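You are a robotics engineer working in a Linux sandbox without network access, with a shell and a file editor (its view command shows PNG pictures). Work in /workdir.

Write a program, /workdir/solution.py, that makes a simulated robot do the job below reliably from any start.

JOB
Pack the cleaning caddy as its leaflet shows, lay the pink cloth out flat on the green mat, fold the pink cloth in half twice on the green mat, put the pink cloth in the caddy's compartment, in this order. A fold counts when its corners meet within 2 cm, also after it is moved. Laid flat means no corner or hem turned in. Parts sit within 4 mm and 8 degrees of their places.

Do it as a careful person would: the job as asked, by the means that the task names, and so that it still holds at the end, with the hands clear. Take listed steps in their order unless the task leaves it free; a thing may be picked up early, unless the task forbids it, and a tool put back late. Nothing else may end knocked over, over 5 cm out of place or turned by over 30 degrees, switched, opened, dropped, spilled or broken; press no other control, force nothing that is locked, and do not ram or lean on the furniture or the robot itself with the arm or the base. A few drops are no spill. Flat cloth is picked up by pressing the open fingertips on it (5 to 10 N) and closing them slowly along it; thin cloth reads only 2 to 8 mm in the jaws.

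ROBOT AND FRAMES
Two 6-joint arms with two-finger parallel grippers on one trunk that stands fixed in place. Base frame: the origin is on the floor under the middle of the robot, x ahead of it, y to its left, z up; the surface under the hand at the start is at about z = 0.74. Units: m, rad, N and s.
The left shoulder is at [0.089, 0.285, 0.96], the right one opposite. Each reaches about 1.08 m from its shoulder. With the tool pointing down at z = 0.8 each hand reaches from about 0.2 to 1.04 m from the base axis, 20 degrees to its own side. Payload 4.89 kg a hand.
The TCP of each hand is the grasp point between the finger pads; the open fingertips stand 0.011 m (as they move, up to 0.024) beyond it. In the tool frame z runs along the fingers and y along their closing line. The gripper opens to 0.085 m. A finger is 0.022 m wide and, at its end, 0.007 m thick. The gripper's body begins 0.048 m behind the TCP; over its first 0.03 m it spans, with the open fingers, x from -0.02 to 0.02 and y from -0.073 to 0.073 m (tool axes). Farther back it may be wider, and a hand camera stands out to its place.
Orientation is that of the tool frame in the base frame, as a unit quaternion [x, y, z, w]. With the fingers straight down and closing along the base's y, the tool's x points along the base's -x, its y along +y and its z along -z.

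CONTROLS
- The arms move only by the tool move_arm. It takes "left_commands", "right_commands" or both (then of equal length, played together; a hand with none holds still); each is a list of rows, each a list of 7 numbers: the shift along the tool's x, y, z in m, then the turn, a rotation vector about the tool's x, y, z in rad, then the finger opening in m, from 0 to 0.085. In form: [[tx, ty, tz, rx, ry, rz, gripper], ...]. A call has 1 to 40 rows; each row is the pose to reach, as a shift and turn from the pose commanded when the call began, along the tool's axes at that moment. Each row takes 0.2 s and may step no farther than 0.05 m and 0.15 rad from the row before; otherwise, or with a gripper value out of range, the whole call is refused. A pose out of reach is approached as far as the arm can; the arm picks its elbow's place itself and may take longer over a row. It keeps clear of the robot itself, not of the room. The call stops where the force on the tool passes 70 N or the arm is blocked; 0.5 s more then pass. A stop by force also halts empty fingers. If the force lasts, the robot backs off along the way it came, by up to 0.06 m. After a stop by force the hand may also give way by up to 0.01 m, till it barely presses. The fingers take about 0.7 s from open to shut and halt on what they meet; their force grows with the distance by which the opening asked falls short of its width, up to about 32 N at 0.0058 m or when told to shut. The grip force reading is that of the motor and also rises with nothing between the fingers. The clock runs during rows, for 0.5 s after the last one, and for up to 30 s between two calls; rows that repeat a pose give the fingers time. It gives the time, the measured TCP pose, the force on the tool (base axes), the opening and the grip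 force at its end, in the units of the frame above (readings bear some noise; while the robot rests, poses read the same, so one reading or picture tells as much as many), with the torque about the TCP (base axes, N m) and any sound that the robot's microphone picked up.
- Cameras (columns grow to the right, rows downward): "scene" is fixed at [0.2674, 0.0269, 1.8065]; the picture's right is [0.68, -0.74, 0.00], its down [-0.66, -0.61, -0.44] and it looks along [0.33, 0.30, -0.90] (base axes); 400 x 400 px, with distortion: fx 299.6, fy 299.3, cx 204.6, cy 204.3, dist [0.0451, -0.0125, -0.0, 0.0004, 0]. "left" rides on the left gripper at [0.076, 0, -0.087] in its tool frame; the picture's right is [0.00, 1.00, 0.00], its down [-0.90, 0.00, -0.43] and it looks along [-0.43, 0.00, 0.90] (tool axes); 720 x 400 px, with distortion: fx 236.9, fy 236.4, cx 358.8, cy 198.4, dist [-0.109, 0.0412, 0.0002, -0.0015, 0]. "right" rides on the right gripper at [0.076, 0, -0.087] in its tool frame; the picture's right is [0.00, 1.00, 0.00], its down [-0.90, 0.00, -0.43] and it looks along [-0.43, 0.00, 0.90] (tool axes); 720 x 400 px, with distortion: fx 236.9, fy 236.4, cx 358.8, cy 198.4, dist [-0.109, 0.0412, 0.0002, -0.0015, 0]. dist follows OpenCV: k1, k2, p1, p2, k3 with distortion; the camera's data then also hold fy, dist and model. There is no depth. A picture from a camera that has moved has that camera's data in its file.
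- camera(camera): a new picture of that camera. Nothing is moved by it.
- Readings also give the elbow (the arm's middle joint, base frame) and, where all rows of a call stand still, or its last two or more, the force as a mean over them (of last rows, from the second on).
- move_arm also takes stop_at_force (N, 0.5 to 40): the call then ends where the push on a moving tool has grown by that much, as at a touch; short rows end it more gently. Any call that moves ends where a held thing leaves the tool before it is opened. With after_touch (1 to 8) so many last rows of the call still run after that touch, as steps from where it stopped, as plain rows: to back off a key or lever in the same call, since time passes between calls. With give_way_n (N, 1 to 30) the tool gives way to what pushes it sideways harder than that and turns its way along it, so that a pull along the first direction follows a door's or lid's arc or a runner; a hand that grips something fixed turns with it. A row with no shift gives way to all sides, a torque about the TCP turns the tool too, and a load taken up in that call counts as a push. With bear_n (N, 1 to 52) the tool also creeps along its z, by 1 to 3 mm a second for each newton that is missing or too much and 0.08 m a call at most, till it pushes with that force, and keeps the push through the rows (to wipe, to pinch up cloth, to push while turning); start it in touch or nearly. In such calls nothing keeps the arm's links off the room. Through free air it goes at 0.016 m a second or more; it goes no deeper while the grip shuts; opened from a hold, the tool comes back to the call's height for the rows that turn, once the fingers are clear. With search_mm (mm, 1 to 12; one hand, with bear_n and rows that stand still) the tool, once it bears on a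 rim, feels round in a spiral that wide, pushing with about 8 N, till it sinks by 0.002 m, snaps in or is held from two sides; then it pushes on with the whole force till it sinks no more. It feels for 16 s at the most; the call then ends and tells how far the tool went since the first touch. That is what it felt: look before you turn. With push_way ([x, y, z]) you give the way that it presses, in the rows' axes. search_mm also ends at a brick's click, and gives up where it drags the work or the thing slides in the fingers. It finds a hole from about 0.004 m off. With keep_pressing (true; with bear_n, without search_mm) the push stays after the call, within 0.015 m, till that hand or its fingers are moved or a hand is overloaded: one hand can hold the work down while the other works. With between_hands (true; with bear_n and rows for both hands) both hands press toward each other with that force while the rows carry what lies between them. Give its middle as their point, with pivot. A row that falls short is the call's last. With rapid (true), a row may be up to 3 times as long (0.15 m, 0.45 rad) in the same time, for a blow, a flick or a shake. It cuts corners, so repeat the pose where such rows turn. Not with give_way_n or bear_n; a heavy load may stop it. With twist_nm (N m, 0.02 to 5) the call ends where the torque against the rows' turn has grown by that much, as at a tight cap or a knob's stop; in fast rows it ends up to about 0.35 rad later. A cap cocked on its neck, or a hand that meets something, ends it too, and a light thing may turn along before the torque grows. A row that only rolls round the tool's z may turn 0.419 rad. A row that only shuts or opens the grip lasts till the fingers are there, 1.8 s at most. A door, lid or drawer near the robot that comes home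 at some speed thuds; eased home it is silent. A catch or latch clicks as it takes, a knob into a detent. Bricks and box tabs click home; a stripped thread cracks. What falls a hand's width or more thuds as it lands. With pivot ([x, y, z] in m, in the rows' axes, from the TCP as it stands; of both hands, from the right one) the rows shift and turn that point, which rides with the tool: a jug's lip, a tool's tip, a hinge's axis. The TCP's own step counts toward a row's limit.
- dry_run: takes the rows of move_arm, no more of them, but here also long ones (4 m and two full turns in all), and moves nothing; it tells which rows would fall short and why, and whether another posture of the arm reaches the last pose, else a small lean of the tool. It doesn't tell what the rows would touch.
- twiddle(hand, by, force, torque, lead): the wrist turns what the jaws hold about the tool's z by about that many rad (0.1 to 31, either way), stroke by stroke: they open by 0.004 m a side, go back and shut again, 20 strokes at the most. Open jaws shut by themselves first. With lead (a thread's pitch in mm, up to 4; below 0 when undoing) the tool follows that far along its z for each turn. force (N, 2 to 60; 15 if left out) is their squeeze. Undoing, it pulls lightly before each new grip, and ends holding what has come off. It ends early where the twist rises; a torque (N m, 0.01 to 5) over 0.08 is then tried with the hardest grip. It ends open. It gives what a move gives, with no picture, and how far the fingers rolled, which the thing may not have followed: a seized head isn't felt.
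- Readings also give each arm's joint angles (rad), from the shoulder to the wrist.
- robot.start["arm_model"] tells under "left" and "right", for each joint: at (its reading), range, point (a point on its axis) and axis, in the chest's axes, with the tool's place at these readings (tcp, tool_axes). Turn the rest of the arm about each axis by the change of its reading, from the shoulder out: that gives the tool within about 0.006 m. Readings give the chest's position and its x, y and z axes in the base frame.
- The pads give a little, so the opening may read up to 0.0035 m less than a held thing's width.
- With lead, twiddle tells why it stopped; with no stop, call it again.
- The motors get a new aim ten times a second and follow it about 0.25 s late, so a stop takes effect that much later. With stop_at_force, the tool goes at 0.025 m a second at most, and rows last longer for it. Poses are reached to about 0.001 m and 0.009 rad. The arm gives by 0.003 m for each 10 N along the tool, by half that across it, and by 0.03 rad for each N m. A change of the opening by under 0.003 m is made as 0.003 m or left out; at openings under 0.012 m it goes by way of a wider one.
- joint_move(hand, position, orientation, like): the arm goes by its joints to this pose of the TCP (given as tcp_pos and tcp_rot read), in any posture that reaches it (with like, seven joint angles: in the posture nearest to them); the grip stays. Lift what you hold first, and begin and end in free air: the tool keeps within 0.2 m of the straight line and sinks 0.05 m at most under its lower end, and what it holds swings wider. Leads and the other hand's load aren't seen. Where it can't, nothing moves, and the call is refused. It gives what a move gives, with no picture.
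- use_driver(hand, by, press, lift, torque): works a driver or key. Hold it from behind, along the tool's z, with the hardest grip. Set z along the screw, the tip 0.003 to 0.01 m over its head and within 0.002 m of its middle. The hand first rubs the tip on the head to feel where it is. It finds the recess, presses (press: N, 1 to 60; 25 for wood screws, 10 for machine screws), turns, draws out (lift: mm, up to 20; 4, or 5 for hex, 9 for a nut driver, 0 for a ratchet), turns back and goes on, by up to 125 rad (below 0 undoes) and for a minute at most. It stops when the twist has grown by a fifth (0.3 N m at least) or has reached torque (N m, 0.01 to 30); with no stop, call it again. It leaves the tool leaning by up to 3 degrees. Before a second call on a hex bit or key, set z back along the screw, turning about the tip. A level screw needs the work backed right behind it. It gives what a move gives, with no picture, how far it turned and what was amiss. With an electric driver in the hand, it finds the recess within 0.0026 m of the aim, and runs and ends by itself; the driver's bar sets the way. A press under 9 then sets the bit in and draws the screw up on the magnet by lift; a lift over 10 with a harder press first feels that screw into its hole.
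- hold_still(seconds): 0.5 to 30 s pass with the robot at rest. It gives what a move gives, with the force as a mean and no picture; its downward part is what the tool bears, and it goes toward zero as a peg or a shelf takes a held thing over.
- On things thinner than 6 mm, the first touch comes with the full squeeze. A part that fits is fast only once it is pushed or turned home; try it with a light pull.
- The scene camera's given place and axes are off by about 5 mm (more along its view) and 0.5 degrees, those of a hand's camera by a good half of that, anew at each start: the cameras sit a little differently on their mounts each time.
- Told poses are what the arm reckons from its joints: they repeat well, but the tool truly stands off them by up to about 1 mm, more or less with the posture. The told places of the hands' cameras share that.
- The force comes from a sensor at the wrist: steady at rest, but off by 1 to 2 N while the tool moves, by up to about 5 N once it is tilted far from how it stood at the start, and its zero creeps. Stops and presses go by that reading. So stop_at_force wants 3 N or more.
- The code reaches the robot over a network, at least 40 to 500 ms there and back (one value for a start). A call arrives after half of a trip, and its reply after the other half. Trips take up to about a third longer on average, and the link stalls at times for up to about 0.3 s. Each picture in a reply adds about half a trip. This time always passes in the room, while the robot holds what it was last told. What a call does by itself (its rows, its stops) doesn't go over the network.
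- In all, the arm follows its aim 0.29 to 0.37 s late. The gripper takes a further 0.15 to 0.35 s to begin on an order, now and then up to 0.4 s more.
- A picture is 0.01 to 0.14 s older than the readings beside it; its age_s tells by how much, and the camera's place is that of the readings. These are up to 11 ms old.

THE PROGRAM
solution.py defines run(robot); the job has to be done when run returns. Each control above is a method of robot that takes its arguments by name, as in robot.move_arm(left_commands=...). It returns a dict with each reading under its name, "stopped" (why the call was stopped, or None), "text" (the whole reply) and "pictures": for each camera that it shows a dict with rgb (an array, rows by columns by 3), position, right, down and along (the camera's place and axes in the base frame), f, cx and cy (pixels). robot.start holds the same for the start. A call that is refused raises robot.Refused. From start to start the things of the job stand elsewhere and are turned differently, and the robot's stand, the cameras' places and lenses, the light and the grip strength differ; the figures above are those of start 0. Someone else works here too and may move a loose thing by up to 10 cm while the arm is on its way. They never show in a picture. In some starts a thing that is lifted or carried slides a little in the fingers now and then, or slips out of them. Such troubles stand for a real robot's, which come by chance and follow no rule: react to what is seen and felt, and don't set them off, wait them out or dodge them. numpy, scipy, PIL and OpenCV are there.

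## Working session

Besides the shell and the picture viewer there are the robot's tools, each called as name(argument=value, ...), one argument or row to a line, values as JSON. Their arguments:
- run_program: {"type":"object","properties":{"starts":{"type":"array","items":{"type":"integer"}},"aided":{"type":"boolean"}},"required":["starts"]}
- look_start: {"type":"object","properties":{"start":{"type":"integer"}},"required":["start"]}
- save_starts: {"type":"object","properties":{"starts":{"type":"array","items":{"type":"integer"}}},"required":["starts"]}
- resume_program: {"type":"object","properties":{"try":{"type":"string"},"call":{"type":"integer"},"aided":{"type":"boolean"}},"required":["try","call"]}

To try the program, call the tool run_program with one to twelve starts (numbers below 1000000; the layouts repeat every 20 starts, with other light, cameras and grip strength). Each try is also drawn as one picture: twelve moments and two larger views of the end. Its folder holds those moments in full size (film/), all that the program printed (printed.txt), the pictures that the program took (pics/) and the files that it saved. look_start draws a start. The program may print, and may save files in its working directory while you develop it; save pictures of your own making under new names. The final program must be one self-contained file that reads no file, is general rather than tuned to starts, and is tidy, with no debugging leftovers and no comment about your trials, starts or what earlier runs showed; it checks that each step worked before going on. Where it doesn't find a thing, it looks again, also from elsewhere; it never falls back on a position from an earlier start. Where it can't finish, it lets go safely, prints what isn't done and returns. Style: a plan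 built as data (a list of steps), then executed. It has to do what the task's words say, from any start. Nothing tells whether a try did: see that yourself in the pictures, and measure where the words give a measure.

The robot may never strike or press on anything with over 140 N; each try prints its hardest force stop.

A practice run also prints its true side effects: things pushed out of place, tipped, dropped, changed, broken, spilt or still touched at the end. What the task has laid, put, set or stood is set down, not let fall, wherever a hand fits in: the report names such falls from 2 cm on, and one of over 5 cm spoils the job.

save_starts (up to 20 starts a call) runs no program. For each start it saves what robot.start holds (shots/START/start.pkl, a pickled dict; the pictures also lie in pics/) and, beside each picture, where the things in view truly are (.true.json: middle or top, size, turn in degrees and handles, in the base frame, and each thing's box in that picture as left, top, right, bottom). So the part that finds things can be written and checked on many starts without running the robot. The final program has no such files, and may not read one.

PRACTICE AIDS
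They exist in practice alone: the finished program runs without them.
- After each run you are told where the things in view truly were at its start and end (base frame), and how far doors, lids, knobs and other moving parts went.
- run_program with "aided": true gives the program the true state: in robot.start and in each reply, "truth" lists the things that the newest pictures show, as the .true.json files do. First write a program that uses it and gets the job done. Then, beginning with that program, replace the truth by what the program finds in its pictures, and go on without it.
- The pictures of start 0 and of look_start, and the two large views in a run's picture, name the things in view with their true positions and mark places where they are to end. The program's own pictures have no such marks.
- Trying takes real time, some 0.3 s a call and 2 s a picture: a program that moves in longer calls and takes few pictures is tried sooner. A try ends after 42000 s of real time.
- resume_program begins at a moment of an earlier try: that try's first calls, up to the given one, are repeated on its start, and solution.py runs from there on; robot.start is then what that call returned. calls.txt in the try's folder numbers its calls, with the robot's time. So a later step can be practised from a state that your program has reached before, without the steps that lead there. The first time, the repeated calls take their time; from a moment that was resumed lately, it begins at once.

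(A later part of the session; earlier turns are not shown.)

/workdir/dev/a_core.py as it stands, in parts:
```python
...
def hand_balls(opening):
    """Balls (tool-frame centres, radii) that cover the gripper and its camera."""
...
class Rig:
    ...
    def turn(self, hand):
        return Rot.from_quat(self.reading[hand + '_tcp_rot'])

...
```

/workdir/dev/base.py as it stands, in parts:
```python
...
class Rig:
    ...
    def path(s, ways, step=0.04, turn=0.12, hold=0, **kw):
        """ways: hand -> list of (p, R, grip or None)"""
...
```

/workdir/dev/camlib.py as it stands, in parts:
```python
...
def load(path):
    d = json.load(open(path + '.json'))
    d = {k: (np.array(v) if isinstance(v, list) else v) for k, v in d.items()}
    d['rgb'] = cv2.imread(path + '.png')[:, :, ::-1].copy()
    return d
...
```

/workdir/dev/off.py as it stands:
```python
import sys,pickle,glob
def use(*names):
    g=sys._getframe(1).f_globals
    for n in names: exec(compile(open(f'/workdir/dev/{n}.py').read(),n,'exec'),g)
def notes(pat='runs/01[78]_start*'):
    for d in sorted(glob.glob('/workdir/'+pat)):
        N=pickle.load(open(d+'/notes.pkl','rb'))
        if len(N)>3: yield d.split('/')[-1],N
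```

```bash
cd /workdir; cat dev/e_common.py dev/e2.py dev/e3.py dev/e4.py dev/notes.py dev/mont.py dev/snaps.py; ls runs | tail -40
```

```text
def pinkness(rgb):
    r, g, b = np.moveaxis(cv2.GaussianBlur(rgb, (0, 0), 0.7).astype(np.float32), -1, 0)
    return np.minimum((r - g) / (r + g + b + 25), np.minimum(3 * (b - g) / (r + g + b + 25) + 0.03, (r - b) / (r + g + b + 25) + 0.06))

def see_cloth(rig, hand, middle):
    picture = rig.look(hand)
    grid = Grid(middle, 0.35, 0.001)
    mask = picture.sample(pinkness(picture.rgb), grid.points(MAT_Z + 0.002)) > 0.06
    return picture, grid.outline(ndimage.binary_opening(mask, iterations=1))

def bend_at(line, index, span=0.035):
    d = np.linalg.norm(line - line[index], axis=1); n = len(line)
    order = (index + np.arange(n)) % n
    ahead = order[np.argmax(d[order] > span)]; behind = order[::-1][np.argmax(d[order[::-1]] > span)]
    a, b = unit(line[ahead] - line[index]), unit(line[behind] - line[index])
    return np.arccos(np.clip(a @ b, -1, 1)), -unit(a + b)

def leaned(rig, hand, position, turn):
    out = unit(at(position[:2] - rig.arms[hand].points[0, :2], 0))
    leans = Rot.from_rotvec(np.arange(0, 1.2, 0.08)[:, None] * np.cross(out, UP)) * turn
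    ok = rig.arms[hand].solve(np.tile(position + 0.01 * out, (len(leans), 1)), leans)[1]
    if not ok.any(): raise Trouble('out of reach %s' % position)
    return leans[int(np.argmax(ok))]

def carry(rig, ways, **kw):
    stop = rig.follow({h: [(p, leaned(rig, h, p, down(yaw)), None) for p, yaw in w] for h, w in ways.items()}, **kw)
    if stop: raise Trouble(stop)

def pinch(rig, hand, xy, yaw, opening=0.036, force=7):
    for pitch in np.arange(0, 0.6, 0.08):
        if rig.arms[hand].reaches(at(xy + 0.01 * unit(xy - rig.arms[hand].points[0, :2]), MAT_Z + 0.03), down(yaw, pitch)): break
    else: raise Trouble('pinch out of reach')
    R = down(yaw, pitch); z = R.apply(UP)
    low = at(xy, MAT_Z + 0.012 + 0.011 * np.sin(pitch)) - z * tip_reach(opening)
    rig.follow({hand: [(low - 0.09 * z, R, opening), (low - 0.02 * z, R, opening), (low, R, opening)]})
    rig.fingers([hand], [opening] * 5 + [0.028, 0.02, 0.012, 0, 0], bear_n=force, push_way=R.inv().apply(-UP).tolist())

def pinch2(rig, spots, opening=0.04, force=7, steps=(0.03, 0.02, 0.012, 0, 0), pitch=0.0):
    ways = {}
    for hand, (xy, yaw) in spots.items():
        R = down(yaw, pitch); z = R.apply(UP)
        low = at(xy, MAT_Z + 0.009 + 0.011 * abs(np.sin(pitch))) - z * tip_reach(opening)
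        ways[hand] = [(low - 0.07 * z, R, opening), (low - 0.015 * z, R, opening), (low, R, opening)]
    rig.follow(ways)
    rig.fingers(list(spots), [opening] * 4 + list(steps), bear_n=force)

def corners(robot):
    return np.array(robot.truth['pink cloth']['own_corners'])
def sides(robot, text=''):
    c = corners(robot); log('   sides', text, np.linalg.norm(c - np.roll(c, -1, 0), axis=1).round(3))
def tip_pose(tip, R, opening=0.0):
    return tip - R.apply(UP) * tip_reach(opening)
def show(robot, text):
    c = corners(robot); d = lambda i, j: round(float(np.linalg.norm(c[i] - c[j])), 3)
    log('   ', text, c.round(3).tolist(), '01', d(0, 1), '23', d(2, 3), '03', d(0, 3), '12', d(1, 2), '02', d(0, 2), '13', d(1, 3))
def drape(rig, ends, way, length, lean=0.5, lift=0.03):
    """ends: {hand: (xy, yaw)} final tip places; way: direction of travel."""
    axis = np.cross(at(way, 0), UP)
    ways = {}
    for h, (xy, yaw) in ends.items():
        R = down(yaw); w = [(tip_pose(at(rig.position(h)[:2], MAT_Z + length + lift), rig.turn(h)), None, None)]
        w.append((tip_pose(at(xy - way * (length + 0.04), MAT_Z + length + lift), R), R, None))
        w.append((tip_pose(at(xy - way * (length + 0.04), MAT_Z + length + lift), R), R, None))
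        w.append((tip_pose(at(xy - way * (length + 0.02), MAT_Z + length), R), R, None))
        w.append((tip_pose(at(xy - way * (length - 0.04), MAT_Z + length - 0.035), R), R, None))
        R2 = Rot.from_rotvec(-lean * axis) * R
        w.append((tip_pose(at(xy, MAT_Z + 0.014), R2), R2, None))
        ways[h] = w
    rig.follow({h: w[:3] for h, w in ways.items()}, step=0.03, rest=2); show(rig.robot, 'hang'); rig.look('scene')
    rig.follow({h: w[3:] for h, w in ways.items()}, step=0.025, rest=1); show(rig.robot, 'laid'); rig.look(list(ends)[0])
    rig.fingers(list(ends), [0.03]); show(rig.robot, 'opened')
    rig.follow({h: [(rig.position(h) - 0.08 * rig.turn(h).apply(UP), None, None)] for h in ends}); show(rig.robot, 'left')
def pinkness(rgb):
    r, g, b = np.moveaxis(cv2.GaussianBlur(rgb, (0, 0), 0.7).astype(np.float32), -1, 0)
    return np.minimum((r - g) / (r + g + b + 25), np.minimum(3 * (b - g) / (r + g + b + 25) + 0.03, (r - b) / (r + g + b + 25) + 0.06))

def see_cloth(rig, hand, middle):
    picture = rig.look(hand)
    grid = Grid(middle, 0.35, 0.001)
    mask = picture.sample(pinkness(picture.rgb), grid.points(MAT_Z + 0.002)) > 0.06
    return picture, grid.outline(ndimage.binary_opening(mask, iterations=1))

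def bend_at(line, index, span=0.035):
    d = np.linalg.norm(line - line[index], axis=1); n = len(line)
    order = (index + np.arange(n)) % n
    ahead = order[np.argmax(d[order] > span)]; behind = order[::-1][np.argmax(d[order[::-1]] > span)]
    a, b = unit(line[ahead] - line[index]), unit(line[behind] - line[index])
    return np.arccos(np.clip(a @ b, -1, 1)), -unit(a + b)

def leaned(rig, hand, position, turn):
    out = unit(at(position[:2] - rig.arms[hand].points[0, :2], 0))
    leans = Rot.from_rotvec(np.arange(0, 1.2, 0.08)[:, None] * np.cross(out, UP)) * turn
    ok = rig.arms[hand].solve(np.tile(position + 0.01 * out, (len(leans), 1)), leans)[1]
    if not ok.any(): raise Trouble('out of reach %s' % position)
    return leans[int(np.argmax(ok))]

def carry(rig, ways, **kw):
    stop = rig.follow({h: [(p, leaned(rig, h, p, down(yaw)), None) for p, yaw in w] for h, w in ways.items()}, **kw)
    if stop: raise Trouble(stop)

def pinch(rig, hand, xy, yaw, opening=0.036, force=7):
    for pitch in np.arange(0, 0.6, 0.08):
        if rig.arms[hand].reaches(at(xy + 0.01 * unit(xy - rig.arms[hand].points[0, :2]), MAT_Z + 0.03), down(yaw, pitch)): break
    else: raise Trouble('pinch out of reach')
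    R = down(yaw, pitch); z = R.apply(UP)
    low = at(xy, MAT_Z + 0.012 + 0.011 * np.sin(pitch)) - z * tip_reach(opening)
    rig.follow({hand: [(low - 0.09 * z, R, opening), (low - 0.02 * z, R, opening), (low, R, opening)]})
    rig.fingers([hand], [opening] * 5 + [0.028, 0.02, 0.012, 0, 0], bear_n=force, push_way=R.inv().apply(-UP).tolist())

def run(robot):
    robot = Spy(robot); rig = Rig(robot)
    o = np.array(robot.truth["caddy's compartment"]['top'][:2]) - [0.71, 0.373]
    mid = o + [0.64, 0.03]
    carry(rig, {'right': [(at(o + [0.5, -0.25], 1.05), 0)]})
    carry(rig, {'left': [(at(o + [0.73, 0.08], 1.06), 0)]})
    pic, line = see_cloth(rig, 'left', mid + [0.1, 0])
    centre = line.mean(0); i = int(np.argmax(np.linalg.norm(line - centre, axis=1)))
    ang, out = bend_at(line, i); p = line[i] - 0.02 * out
    snap(rig, pic, mid + [0.1, 0], [line[i], p], 'pile %.0f' % np.degrees(ang))
    h = min(HANDS, key=lambda k: np.linalg.norm(p - rig.arms[k].points[0, :2])); f = OTHER[h]; s = SIDE[h]
    rest = lambda k: at(o + [0.5, 0.03 + SIDE[k] * 0.27], 1.03)
    if h == 'right': carry(rig, {'left': [(rest('left'), 0)]})
    pinch(rig, h, p, angle_of(out))
    x = o[0] + 0.60; y0 = mid[1] - s * 0.17
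    if h == 'left': carry(rig, {'right': [(at(o + [0.45, -0.42], 1.1), 0)]})
    else: carry(rig, {'left': [(at(o + [0.36, 0.42], 1.15), 0)]})
    carry(rig, {h: [(at(p, 0.86), angle_of(out)), (at(o + [0.72, 0.0], 1.12), s * 0.6), (at([x, y0], 1.15), s * 1.5), (at([x, y0], 1.15), s * 1.5), (at([x, y0 + s * 0.04], 1.10), s * 1.5), (at([x, y0 + s * 0.13], 1.06), s * 1.5), (at([x, y0 + s * 0.42], 0.81), s * 1.5)]}, step=0.035)
    carry(rig, {f: [(at([x - 0.03, mid[1] - s * 0.06], 1.05), 0)]})
    pic, line = see_cloth(rig, f, mid)
    A = rig.position(h)[:2]
    d = np.linalg.norm(line - A, axis=1); C = line[np.argmax(d)]
    side = np.abs(cross2(unit(C - A), line - A)) * (d > 0.23)
    i = int(np.argmax(side + 0.15 * d)); Q = line[i]; out = unit(Q - A); q = Q - 0.015 * out - 0.008 * np.sign(cross2(C - A, Q - A)) * np.array([-out[1], out[0]])
    snap(rig, pic, mid, [C, Q, q], 'kite %.3f' % d.max())
    pinch(rig, f, q, angle_of(out))
    span = np.linalg.norm(rig.position(h) - rig.position(f)) - 0.005
    both = lambda x, z, yaw, span=span, y=mid[1]: {k: [(at([x, y + SIDE[k] * span / 2], z), SIDE[k] * yaw)] for k in HANDS}
    def seq(*ws): return {k: sum((w[k] for w in ws), []) for k in HANDS}
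    first = {k: [(rig.position(k) + [0, 0, 0.1], angle_of(out) if k == f else s * 1.5)] for k in HANDS}
    carry(rig, seq(first, both(o[0] + 0.68, 1.03, 1.4), both(o[0] + 0.80, 1.04, 1.4)), step=0.035, rest=2)
    rig.look('scene')
    carry(rig, seq(both(o[0] + 0.77, 1.0, 1.4), both(o[0] + 0.69, 0.96, 1.4), both(o[0] + 0.49, 0.785, 1.4)), step=0.035)
    Q = rig.position(f)[:2]; A = rig.position(h)[:2]
    rig.fingers([f], [0.04])
    rig.follow({f: [(rig.position(f) + [0, 0, 0.08], None, OPEN)]})
    carry(rig, {f: [(at([o[0] + 0.64, mid[1] - s * 0.08], 1.05), 0)]})
    pic, line = see_cloth(rig, f, mid)
    d = np.linalg.norm(line - A, axis=1)
    i = int(np.argmax(np.abs(cross2(unit(Q - A), line - A)) - 0.3 * np.maximum(d - 0.27, 0)))
    ang, out = bend_at(line, i); p = line[i] - 0.02 * out
    snap(rig, pic, mid, [line[i], p], 'chord %.3f %.0f' % (d[i], np.degrees(ang)))
    pinch(rig, f, p, angle_of(out))
    first = {k: [(rig.position(k) + [0, 0, 0.08], angle_of(out) if k == f else s * 1.4)] for k in HANDS}
    span = 0.24
    carry(rig, seq(first, both(o[0] + 0.56, 1.0, 0.9, 0.22), both(o[0] + 0.46, 1.05, 0.8, span)), step=0.035, rest=2)
    rig.look('scene')
    carry(rig, seq(both(o[0] + 0.46, 1.02, 0.8, span), both(o[0] + 0.53, 0.98, 0.8, span), both(o[0] + 0.76, 0.772, 0.8, span)), step=0.03)
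    rig.fingers(HANDS, [0.04])
    rig.follow({k: [(rig.position(k) + [0, 0, 0.08], None, OPEN)] for k in HANDS})
    carry(rig, {'right': [(rest('right'), 0)], 'left': [(at(mid + [-0.02, 0.02], 1.08), 0)]})
    pic, line = see_cloth(rig, 'left', mid)
    snap(rig, pic, mid, [], 'flat')
def run(robot):
    robot = Spy(robot); rig = Rig(robot)
    c = corners(robot)[:, :2]
    k = np.pi / 4
    pinch2(rig, {'left': (c[0] - 0.028 * heading(k), k), 'right': (c[3] - 0.028 * heading(-k), -k)})
    rig.look('left'); rig.look('right')
    L, R = rig.position('left'), rig.position('right')
    both = lambda dx, z: {'left': [(at(L[:2] + [dx, 0], z), None, None)], 'right': [(at(R[:2] + [dx, 0], z), None, None)]}
    rig.follow(both(-0.1, 1.1), rest=2); rig.look('scene'); sides(robot, 'hang')
    def shake(pts):
        ways = {h: [] for h in HANDS}
        for dx, z in pts:
            for h, w in both(dx, z).items(): ways[h] += w
        rig.follow(ways, step=0.149, rapid=True, rest=3); rig.look('scene'); sides(robot, 'shake')
    shake([(-0.1, 1.22), (-0.1, 1.22), (-0.1, 1.08), (-0.1, 1.08), (-0.1, 1.22), (-0.1, 1.22), (-0.1, 1.08)])
    shake([(-0.03, 1.1), (-0.17, 1.1), (-0.17, 1.1), (-0.03, 1.1), (-0.03, 1.1), (-0.17, 1.1), (-0.17, 1.1), (-0.1, 1.1)])
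    rig.follow(both(-0.3, 1.05)); rig.look('scene')
    w = {h: both(-0.3, 1.01)[h] + both(-0.25, 0.99)[h] + both(0.0, 0.772)[h] for h in HANDS}
    rig.follow(w, step=0.03)
    rig.fingers(HANDS, [0.04])
    rig.follow({k: [(rig.position(k) + [0, 0, 0.08], None, OPEN)] for k in HANDS})
    mid = np.array([0.59, -0.02])
    carry(rig, {'right': [(np.array([0.45, -0.29, 1.03]), 0)], 'left': [(at(mid + [-0.02, 0.02], 1.08), 0)]})
    pic, line = see_cloth(rig, 'left', mid); sides(robot)
    snap(rig, pic, mid, [], 'flat')
def run(robot):
    robot = Spy(robot); rig = Rig(robot); SHOW_CLOTH[0] = False
    rig.grip = {'left': 0.03, 'right': 0.03}
    mid = np.array([0.57, -0.03]); k = np.pi / 2
    rig.look('left'); show(robot, 'fold2')
    edge = np.array([0.578, 0.051]); out = heading(k + 0.05); th = 0.7
    R0 = down(0.05)
    R = Rot.from_rotvec(th * np.cross(UP, at(out, 0))) * R0
    n = at(-out * np.cos(th), np.sin(th))
    pose = lambda u, w: tip_pose(at(edge + u * out, MAT_Z + 0.002 + 0.007 * np.sin(th)) + n * w / 2, R, w)
    rig.follow({'left': [(pose(0.02, 0.05) + [0, 0, 0.06], R, 0.05), (pose(0.015, 0.05), R, 0.05), (pose(0.002, 0.05), R, 0.05)]})
    rig.look('left'); show(robot, 'at')
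    rig.follow({'left': [(pose(0.002 - 0.02 * t, 0.05 - 0.034 * t), R, 0.05 - 0.034 * t) for t in np.linspace(0, 1, 9)[1:]]}); show(robot, 'swept'); rig.look('left')
    rig.fingers(['left'], [0.01, 0, 0]); show(robot, 'pinched'); rig.look('left')
    box = np.array([0.66, 0.323]); p = edge
    rig.follow({'left': [(at(p - 0.05 * out, 0.86), R0, None), (at(p - 0.08 * out, 0.94), None, None)]}, step=0.02); show(robot, 'up'); rig.look('left')
    rig.follow({'left': [(at(box + [0.085, 0], 0.94), down(k), None)]}, step=0.03, rest=2); show(robot, 'over'); rig.look('scene')
    R2 = Rot.from_euler('y', -0.4) * down(k)
    rig.follow({'left': [(at(box + [0.085, 0], 0.90), None, None), (at(box + [0.045, 0], 0.875), None, None), (tip_pose(at(box + [-0.045, 0], 0.762), R2), R2, None)]}, step=0.02, rest=1); show(robot, 'laid'); rig.look('left')
    rig.fingers(['left'], [0.03]); show(robot, 'opened')
    rig.follow({'left': [(rig.position('left') - 0.08 * rig.turn('left').apply(UP), None, None), (at(box + [-0.02, 0], 0.96), down(), OPEN)]}); show(robot, 'left'); rig.look('left')
import sys,pickle,cv2,numpy as np
# usage: notes.py run cols scale filter...
N=pickle.load(open(sys.argv[1]+'/notes.pkl','rb')); cols=int(sys.argv[2]); sc=float(sys.argv[3])
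ims=[]
for tag,pic,*_ in N:
    if any(f in tag for f in sys.argv[4:]):
        im=np.ascontiguousarray(cv2.rotate(np.asarray(pic['rgb'])[:,:,::-1],cv2.ROTATE_180)[:,140:580]); cv2.putText(im,tag,(5,390),0,0.6,(0,255,255),2); ims.append(im)
while len(ims)%cols: ims.append(np.zeros_like(ims[0]))
cv2.imwrite('/workdir/my/a.png',cv2.resize(np.vstack([np.hstack(ims[i:i+cols]) for i in range(0,len(ims),cols)]),None,fx=sc,fy=sc,interpolation=cv2.INTER_AREA))
import sys,glob,cv2,numpy as np,os
# usage: mont.py rundir [cols] [scale] [first] [last] [filter]
d=sys.argv[1]; cols=int(sys.argv[2]) if len(sys.argv)>2 else 3; sc=float(sys.argv[3]) if len(sys.argv)>3 else 0.9
fs=sorted(f for f in glob.glob(d+'/pics/*.png') if not os.path.basename(f).startswith('000'))
if len(sys.argv)>6: fs=[f for f in fs if sys.argv[6] in os.path.basename(f)]
if len(sys.argv)>5: fs=fs[int(sys.argv[4]):int(sys.argv[5]) or None]
ims=[]
for f in fs:
    im=cv2.imread(f)
    if 'scene' not in f: im=cv2.rotate(im,cv2.ROTATE_180)
    t=np.zeros((400,720,3),np.uint8); t[:,:im.shape[1]]=im
    cv2.putText(t,os.path.basename(f),(5,390),0,0.7,(0,255,255),2); ims.append(t)
while len(ims)%cols: ims.append(np.zeros_like(ims[0]))
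cv2.imwrite('/workdir/my/a.png',cv2.resize(np.vstack([np.hstack(ims[i:i+cols]) for i in range(0,len(ims),cols)]),None,fx=sc,fy=sc,interpolation=cv2.INTER_AREA))
import sys,glob,cv2,numpy as np
# usage: snaps.py size maxcols dir...
size=int(sys.argv[1]); mc=int(sys.argv[2]); rows=[]
for d in sys.argv[3:]:
    ims=[cv2.resize(cv2.imread(f),(size,size),interpolation=cv2.INTER_AREA) for f in sorted(glob.glob(d+'/**/snap_*.jpg',recursive=True))]
    for im in ims: cv2.putText(im,d.split('/')[-1],(4,size-6),0,0.45,(255,255,255),1)
    rows+=[ims[i:i+mc] for i in range(0,len(ims),mc)]
n=max(map(len,rows))
cv2.imwrite('/workdir/my/a.png',np.vstack([np.hstack(r+[np.zeros((size,size,3),np.uint8)]*(n-len(r))) for r in rows]))
002_start1
003_start0
004_start0
004_start10
005_start8
006_start19
007_start11
007_start14
007_start19
007_start39
008_start19
009_start19
010_start19
011_start19
012_start19
013_start19
014_start19
015_start19
016_start19
017_start0
017_start3
018_start1
018_start12
018_start13
018_start2
018_start5
018_start6
018_start7
018_start9
```

```bash
cd /workdir; cat dev/e1.py; cat shots/0/*.true.json 2>/dev/null | head -c 6000; ls shots/0 shots/0/*
```

```text
def run(robot):
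    rig = Rig(robot)
    o = np.array(rig.T("caddy's compartment")['top']) - [0.71, 0.373, 0.745]
    c = rig.T('pink cloth'); A = np.array(c['own_corners'][3]); C = np.array(c['centre'])
    d = (C - A)[:2]; d /= np.linalg.norm(d)
    yaw = np.arctan2(-d[1], -d[0])
    R = down(yaw)
    p = A[:2] + d * 0.02
    rig.go('right', [*p, 0.92], R)
    rig.cloth('right')
    pinch(rig, 'right', p, R)
    rig.cloth('right')
    rig.go('right', [*p, 0.85], R, step=0.02)
    rig.cloth('right')
    rig.path({'right': [(o + [0.68, 0.02, 1.22], down(0), None)], 'left': [(o + [0.66, 0.30, 1.08], down(-np.pi / 2, 1.1), None)]})
    rig.cloth('left'); rig.cloth('scene')
    rig.go('right', o + [0.68, 0.02, 1.22], down(1.2)); rig.cloth('left')
    rig.go('right', o + [0.68, 0.02, 1.22], down(-1.2)); rig.cloth('left')
    rig.go('right', o + [0.82, 0.02, 1.16], down(0))
    rig.path({'right': [(o + [0.70, 0.02, 0.98], down(0), None), (o + [0.56, 0.02, 0.82], down(0), None), (o + [0.48, 0.02, 0.775], down(0), None)]}, step=0.025)
    rig.cloth('left')
    rig.still('right', [0.04])
    rig.path({'right': [(o + [0.48, 0.02, 0.85], down(0), None), (o + [0.68, 0.02, 1.0], down(0, -0.44), 0.085)]})
    rig.cloth('right'); rig.cloth('scene')
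shots/0/start.pkl

shots/0:
pics
start.pkl

shots/0/pics:
000_left.json
000_left.png
000_left.true.json
000_right.json
000_right.png
000_right.true.json
000_scene.json
000_scene.png
000_scene.true.json
```

```bash
cd /workdir; python3 -c "
import json
for t in json.load(open('shots/0/pics/000_scene.true.json')): print(t)
" | cut -c1-700; python3 dev/notes.py runs/018_start1 3 1.0 survey calib
```

```text
time_s
things
```

View /workdir/my/a.png

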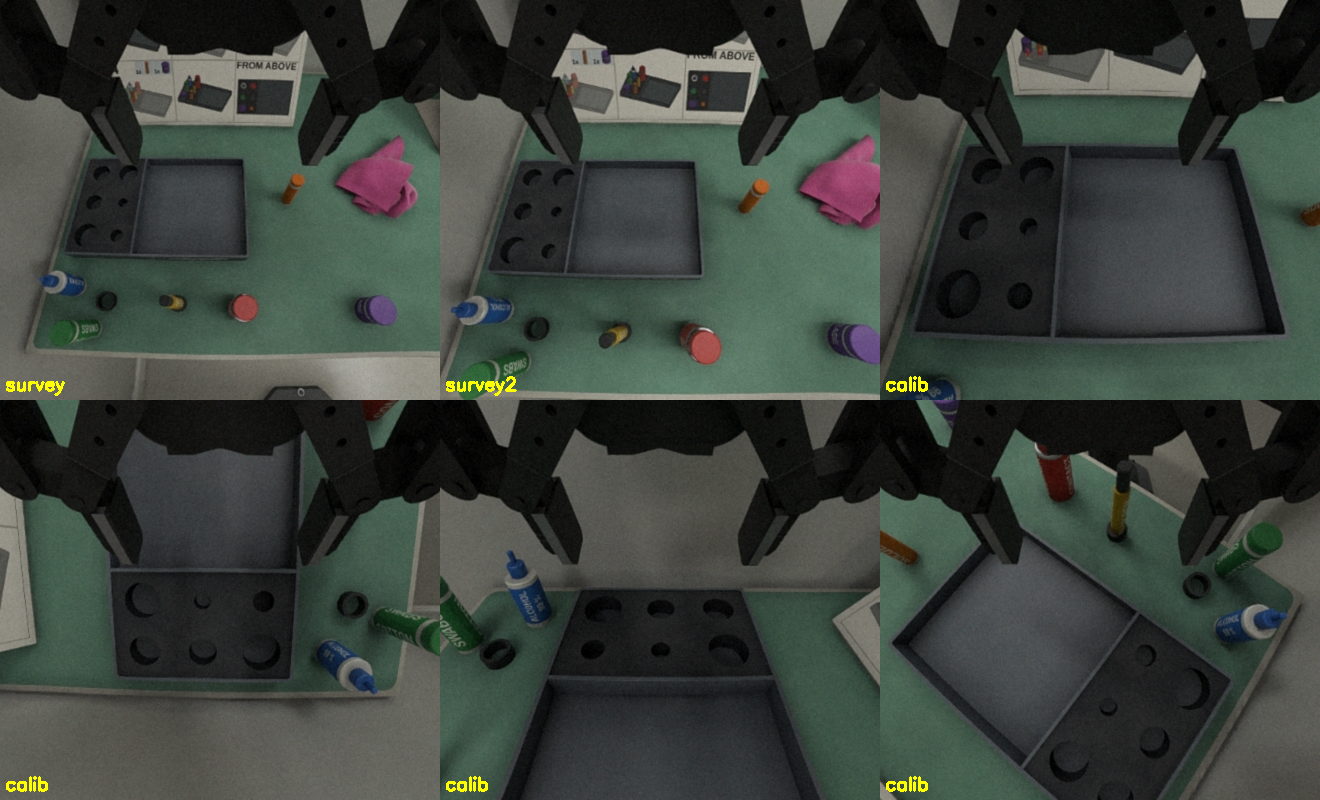

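View /workdir/start0/pics/000_scene.png

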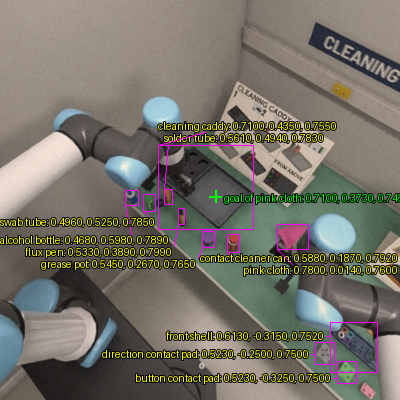

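```bash
cd /workdir; python3 -c "
import json,glob,numpy as np
for s in range(20):
    T={}
    for f in glob.glob(f'shots/{s}/pics/*.true.json'):
        for t in json.load(open(f))['things']: T[t['name']]=t
    if s==0:
        for k,v in T.items(): print(k,{a:b for a,b in v.items() if a not in('name','box')})
    c=T.get('cleaning caddy'); o=np.array(c['centre'][:2])-[0.71,0.435]
    print(s,o.round(3),c['yaw'],*[ (n[:4],tuple((np.array(T[n]['centre'][:2])-o).round(2).tolist())) for n in ['alcohol bottle','contact cleaner can','swab tube','flux pen','grease pot','solder tube','pink cloth'] if n in T])
" | cut -c1-600
```

```text
alcohol bottle {'centre': [0.468, 0.598, 0.789], 'size': [0.034, 0.034, 0.098], 'yaw': -179.0, 'tilt': 0, 'foot_top_z': [0.74, 0.838]}
contact cleaner can {'centre': [0.588, 0.187, 0.792], 'size': [0.038, 0.038, 0.104], 'yaw': 20.0, 'tilt': 0, 'foot_top_z': [0.74, 0.844]}
swab tube {'centre': [0.496, 0.525, 0.785], 'size': [0.032, 0.032, 0.09], 'yaw': 4.0, 'tilt': 0, 'foot_top_z': [0.74, 0.83]}
flux pen {'centre': [0.533, 0.389, 0.799], 'size': [0.017, 0.017, 0.118], 'yaw': -90.0, 'tilt': 0, 'foot_top_z': [0.74, 0.858]}
grease pot {'centre': [0.545, 0.267, 0.765], 'size': [0.044, 0.044, 0.05], 'yaw': 113.0, 'tilt': 0, 'foot_top_z': [0.74, 0.79]}
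solder tube {'centre': [0.561, 0.494, 0.783], 'size': [0.023, 0.023, 0.086], 'yaw': -114.0, 'tilt': 0, 'foot_top_z': [0.74, 0.826]}
pink cloth {'centre': [0.78, 0.014, 0.76], 'corners': [[0.706, -0.011, 0.755], [0.876, -0.089, 0.741], [0.892, -0.041, 0.764], [0.747, 0.102, 0.746]], 'top_z': 0.809, 'own_corners': [[0.758, -0.008, 0.741], [0.719, 0.051, 0.759], [0.707, 0.01, 0.761], [0.876, -0.089, 0.741]], 'lies_open': 0.24}
caddy's compartment {'top': [0.71, 0.373, 0.745], 'size': [0.198, 0.198], 'yaw': 90.0}
direction contact pad {'centre': [0.523, -0.25, 0.75], 'size': [0.038, 0.046, 0.004], 'yaw': -90.0, 'tilt': 0, 'foot_top_z': [0.748, 0.752]}
cleaning caddy {'centre': [0.71, 0.435, 0.755], 'size': [0.33, 0.206, 0.03], 'yaw': -90.0, 'tilt': 0, 'foot_top_z': [0.74, 0.77]}
menu key {'centre': [0.773, -0.265, 0.747], 'size': [0.015, 0.01, 0.014], 'yaw': -90.0, 'tilt': 0, 'foot_top_z': [0.74, 0.754]}
direction key {'centre': [0.713, -0.265, 0.747], 'size': [0.03, 0.03, 0.015], 'yaw': -90.0, 'tilt': 0, 'foot_top_z': [0.74, 0.755]}
front shell {'centre': [0.613, -0.315, 0.752], 'size': [0.168, 0.058, 0.023], 'yaw': -90.0, 'tilt': 0, 'foot_top_z': [0.74, 0.763]}
button contact pad {'centre': [0.523, -0.325, 0.75], 'size': [0.038, 0.046, 0.004], 'yaw': -90.0, 'tilt': 0, 'foot_top_z': [0.748, 0.752]}
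0 [0. 0.] -90.0 ('alco', (0.47, 0.6)) ('cont', (0.59, 0.19)) ('swab', (0.5, 0.52)) ('flux', (0.53, 0.39)) ('grea', (0.55, 0.27)) ('sold', (0.56, 0.49)) ('pink', (0.78, 0.01))
1 [0. 0.] -90.0 ('alco', (0.56, 0.57)) ('cont', (0.53, 0.29)) ('swab', (0.49, 0.53)) ('flux', (0.53, 0.39)) ('grea', (0.52, 0.07)) ('sold', (0.73, 0.19)) ('pink', (0.77, -0.02))
2 [0. 0.] -90.0 ('alco', (0.55, 0.44)) ('cont', (0.54, 0.14)) ('swab', (0.5, 0.56)) ('flux', (0.53, 0.39)) ('grea', (0.53, 0.28)) ('sold', (0.48, 0.5)) ('pink', (0.77, 0.06))
3 [-0.05 -0.05] -90.0 ('alco', (0.56, 0.22)) ('cont', (0.6, 0.11)) ('swab', (0.54, 0.56)) ('flux', (0.53, 0.39)) ('grea', (0.5, 0.16)) ('sold', (0.5, 0.32)) ('pink', (0.68, 0.01))
4 [0.   0.05] -90.0 ('alco', (0.56, 0.56)) ('cont', (0.56, 0.16)) ('swab', (0.55, 0.46)) ('flux', (0.53, 0.39)) ('grea', (0.47, 0.23)) ('sold', (0.49, 0.34)) ('pink', (0.72, 0.08))Traceback (most recent call last):
  File "<string>", line 9, in <module>
    c=T.get('cleaning caddy'); o=np.array(c['centre'][:2])-[0.71,0.435]
                                          ~^^^^^^^^^^
TypeError: 'NoneType' object is not subscriptable
```

```bash
cd /workdir; python3 -c "
import json,glob,numpy as np
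for s in range(20):
    T={}
    for f in glob.glob(f'shots/{s}/pics/*.true.json'):
        for t in json.load(open(f))['things']: T[t['name']]=t
    c=T.get('cleaning caddy') or T.get('flux pen'); o=np.array(c['centre'][:2])-([0.71,0.435] if 'cadd' in c['name'] else [0.533,0.389])
    print(s,o.round(3),c['yaw'],*[ '%s(%.2f %.2f)'%(n[:4],*(np.array(T[n]['centre'][:2])-o)) for n in ['alcohol bottle','contact cleaner can','swab tube','flux pen','grease pot','solder tube','pink cloth'] if n in T])
" | cut -c1-600; python3 - <<'E'
import sys; sys.path.insert(0,'/workdir/dev')
from off import *
for n,N in notes():
    print(n,len(N),N[0][2]['cleaning caddy']['centre'],N[-1][2]['cleaning caddy']['centre'],N[-1][2]['cleaning caddy']['yaw'], N[0][1]['rgb'].mean((0,1)).round(), {k:v for k,v in N[0][1].items() if k in('f','fy','cx','cy','age_s')})
print([x[0] for x in N])
E
```

```text
0 [0. 0.] -90.0 alco(0.47 0.60) cont(0.59 0.19) swab(0.50 0.53) flux(0.53 0.39) grea(0.55 0.27) sold(0.56 0.49) pink(0.78 0.01)
1 [0. 0.] -90.0 alco(0.56 0.57) cont(0.53 0.29) swab(0.49 0.53) flux(0.53 0.39) grea(0.52 0.07) sold(0.73 0.19) pink(0.77 -0.02)
2 [0. 0.] -90.0 alco(0.55 0.44) cont(0.54 0.14) swab(0.50 0.56) flux(0.53 0.39) grea(0.53 0.28) sold(0.48 0.50) pink(0.77 0.06)
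3 [-0.05 -0.05] -90.0 alco(0.56 0.22) cont(0.60 0.11) swab(0.54 0.56) flux(0.53 0.39) grea(0.50 0.16) sold(0.50 0.32) pink(0.68 0.01)
4 [0.   0.05] -90.0 alco(0.56 0.56) cont(0.56 0.16) swab(0.55 0.46) flux(0.53 0.39) grea(0.47 0.23) sold(0.49 0.34) pink(0.72 0.08)
5 [0.1 0.1] -90.0 alco(0.50 0.48) cont(0.56 0.20) swab(0.53 0.59) flux(0.53 0.39) grea(0.52 0.32) sold(0.49 0.25) pink(0.73 -0.01)
6 [0.1  0.05] -90.0 alco(0.49 0.49) cont(0.58 0.17) swab(0.55 0.32) flux(0.53 0.39) grea(0.67 0.21) sold(0.57 0.53) pink(0.78 0.03)
7 [0.05 0.05] -90.0 alco(0.55 0.60) cont(0.49 0.31) swab(0.47 0.40) flux(0.53 0.39) grea(0.72 0.17) sold(0.50 0.48) pink(0.77 0.05)
8 [0.05 0.05] -90.0 alco(0.57 0.50) cont(0.53 0.44) swab(0.50 0.55) flux(0.53 0.39) grea(0.54 0.27) sold(0.52 0.33) pink(0.73 0.09)
9 [-0.05  0.1 ] -90.0 alco(0.53 0.27) cont(0.48 0.36) swab(0.56 0.58) flux(0.53 0.39) grea(0.54 0.08) sold(0.64 0.13) pink(0.78 -0.01)
10 [-0.1  -0.05] -90.0 alco(0.54 0.19) cont(0.63 0.10) swab(0.50 0.48) flux(0.53 0.39) grea(0.64 0.17) sold(0.49 0.31) pink(0.70 -0.03)
11 [ 0.   -0.05] -90.0 alco(0.49 0.44) cont(0.51 0.26) swab(0.55 0.58) flux(0.53 0.39) grea(0.48 0.59) sold(0.53 0.51) pink(0.70 0.07)
12 [-0.1  0.1] -90.0 alco(0.56 0.24) cont(0.71 0.19) swab(0.55 0.44) flux(0.53 0.39) grea(0.52 0.32) sold(0.49 0.57) pink(0.68 0.04)
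13 [-0.05  0.  ] -90.0 alco(0.55 0.17) cont(0.50 0.50) swab(0.51 0.31) flux(0.53 0.39) grea(0.57 0.24) sold(0.55 0.59) pink(0.65 0.06)
14 [-0.1  0.1] -90.0 alco(0.51 0.45) cont(0.48 0.24) swab(0.55 0.30) flux(0.53 0.39) grea(0.51 0.55) sold(0.57 0.58) pink(0.76 0.03)
15 [ 0.   -0.05] -90.0 alco(0.53 0.45) cont(0.67 0.19) swab(0.49 0.55) flux(0.53 0.39) grea(0.55 0.29) sold(0.55 0.12) pink(0.74 0.01)
16 [0.05 0.05] -90.0 alco(0.54 0.58) cont(0.55 0.28) swab(0.50 0.50) flux(0.53 0.39) grea(0.52 0.18) sold(0.55 0.48) pink(0.75 0.08)
17 [-0.05  0.  ] -90.0 alco(0.56 0.52) cont(0.71 0.21) swab(0.54 0.60) flux(0.53 0.39) grea(0.54 0.45) sold(0.50 0.53) pink(0.68 0.01)
18 [-0.1   0.05] -90.0 alco(0.51 0.22) cont(0.53 0.11) swab(0.55 0.48) flux(0.53 0.39) grea(0.54 0.33) sold(0.48 0.45) pink(0.71 -0.00)
19 [-0.05 -0.05] -90.0 alco(0.55 0.47) cont(0.54 0.23) swab(0.51 0.58) flux(0.53 0.39) grea(0.51 0.33) sold(0.49 0.50) pink(0.70 0.01)
017_start0 43 [0.71, 0.435, 0.755] [0.71, 0.435, 0.755] -90.0 [ 95. 103.  98.] {'f': 236.9, 'cx': 358.8, 'cy': 198.4, 'fy': 236.4, 'age_s': 0.088}
017_start3 43 [0.66, 0.385, 0.755] [0.659, 0.39, 0.755] -91.0 [85. 93. 82.] {'f': 236.9, 'cx': 358.8, 'cy': 198.4, 'fy': 236.4, 'age_s': 0.043}
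018_start1 43 [0.71, 0.435, 0.755] [0.71, 0.436, 0.755] -90.0 [81. 86. 78.] {'f': 236.9, 'cx': 358.8, 'cy': 198.4, 'fy': 236.4, 'age_s': 0.051}
018_start12 43 [0.61, 0.535, 0.755] [0.609, 0.533, 0.755] -90.0 [ 93. 101.  95.] {'f': 236.9, 'cx': 358.8, 'cy': 198.4, 'fy': 236.4, 'age_s': 0.022}
018_start13 43 [0.66, 0.435, 0.755] [0.66, 0.439, 0.755] -90.0 [100. 109. 105.] {'f': 236.9, 'cx': 358.8, 'cy': 198.4, 'fy': 236.4, 'age_s': 0.039}
018_start2 43 [0.71, 0.435, 0.755] [0.71, 0.436, 0.755] -90.0 [102. 114. 109.] {'f': 236.9, 'cx': 358.8, 'cy': 198.4, 'fy': 236.4, 'age_s': 0.049}
018_start6 43 [0.81, 0.485, 0.755] [0.812, 0.484, 0.755] -90.0 [119. 120. 107.] {'f': 236.9, 'cx': 358.8, 'cy': 198.4, 'fy': 236.4, 'age_s': 0.017}
018_start7 43 [0.76, 0.485, 0.755] [0.761, 0.485, 0.755] -90.0 [124. 131. 118.] {'f': 236.9, 'cx': 358.8, 'cy': 198.4, 'fy': 236.4, 'age_s': 0.032}
018_start9 43 [0.66, 0.535, 0.755] [0.661, 0.534, 0.755] -90.0 [120. 126. 112.] {'f': 236.9, 'cx': 358.8, 'cy': 198.4, 'fy': 236.4, 'age_s': 0.021}
['survey', 'survey2', 'calib', 'calib', 'calib', 'calib', 'hover alcohol bottle', 'around alcohol bottle', 'lifted alcohol bottle', 'over alcohol bottle', 'near alcohol bottle', 'done alcohol bottle', 'hover contact cleaner can', 'around contact cleaner can', 'lifted contact cleaner can', 'over contact cleaner can', 'near contact cleaner can', 'done contact cleaner can', 'hover swab tube', 'around swab tube', 'lifted swab tube', 'over swab tube', 'near swab tube', 'done swab tube', 'hover flux pen', 'around flux pen', 'lifted flux pen', 'over flux pen', 'near flux pen', 'done flux pen', 'hover grease pot', 'around grease pot', 'lifted grease pot', 'over grease pot', 'near grease pot', 'done grease pot', 'hover solder tube', 'around solder tube', 'lifted solder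 tube', 'over solder tube', 'near solder tube', 'done solder tube', 'end']
```

```bash
cd /workdir; cat > dev/c_sight.py <<'E'


# ---------------------------------------------------------------- seeing the bench

MAT_RGB = np.array([0.375, 0.5, 0.43], np.float32)


class View(Picture):
    """A picture of the left hand's camera, with its colours set right by the mat and the gripper masked out."""

    def __init__(self, data, tcp, turn, opening, mat_rgb=None):
        super().__init__(data)
        raw = cv2.GaussianBlur(self.rgb.astype(np.float32), (0, 0), 0.6) + 1
        red, blue = raw[..., 0] / raw[..., 1], raw[..., 2] / raw[..., 1]
        mat = (red > 0.55) & (red < 0.85) & (blue > red) & (blue < 1.0) & (raw[..., 1] > 45)
        self.mat_rgb = np.median(raw[mat], axis=0) if mat.mean() > 0.06 or mat_rgb is None else mat_rgb
        self.colour = (raw * MAT_RGB / self.mat_rgb).astype(np.float32)
        self.hue, self.saturation, self.light = np.moveaxis(cv2.cvtColor(self.colour, cv2.COLOR_RGB2HSV), -1, 0)
        self.clear = self.past_gripper(tcp, turn, opening)

    def past_gripper(self, tcp, turn, opening):
        """1 where the view is not blocked by the gripper."""
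        rows, columns = self.rgb.shape[:2]
        pixels = np.stack(np.meshgrid(np.arange(1.5, columns, 4), np.arange(1.5, rows, 4)), -1)
        rays = self.rays(pixels)
        rays /= np.linalg.norm(rays, axis=1, keepdims=True)
        own, radii = hand_balls(opening)
        centres = tcp + turn.apply(own) - self.position
        ahead = (own[:, 2] > -0.08)
        along = rays @ centres[ahead].T
        blocked = ((centres[ahead] ** 2).sum(1) - along ** 2 < (radii[ahead] + 0.003) ** 2).any(1)
        return cv2.resize(1 - blocked.reshape(pixels.shape[:2]).astype(np.float32), (columns, rows))

    def paint(self, hue, spread, least):
        """How much each pixel shows a colour of this hue and at least this saturation, from 0 to 1."""
        off = np.abs((self.hue - hue + 180) % 360 - 180)
        return (np.clip(0.5 + (spread - off) / (0.6 * spread), 0, 1) * np.clip(0.5 + (self.saturation - least) / (0.5 * least), 0, 1)
                * np.clip(self.light / 0.03 - 1.5, 0, 1)).astype(np.float32)

    def mat(self):
        return self.paint(146, 28, 0.13) * (self.saturation < 0.45)
E
cat > dev/t6.py <<'E'
import sys; sys.path.insert(0,'/workdir/dev')
from off import *
use('a_core','b_room','c_sight')
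D=dict(notes())
ims=[]
for n,i in [('018_start1',0),('018_start6',2),('018_start7',5),('018_start13',13)]:
    tag,pic,T,tcp,q,w=D[n][i]
    v=View(pic,tcp,Rot.from_quat(q),w)
    a=(np.clip(v.colour*1.3,0,1)*255).astype(np.uint8)[:,:,::-1].copy()
    a[(v.clear>0.2)&(v.clear<0.8)]=(0,0,255)
    ims.append(np.hstack([a,np.dstack([(v.mat()*255).astype(np.uint8)]*3)]))
cv2.imwrite('/workdir/my/a.png',np.vstack(ims))
E
python3 dev/t6.py
```

```text
(no output)
```

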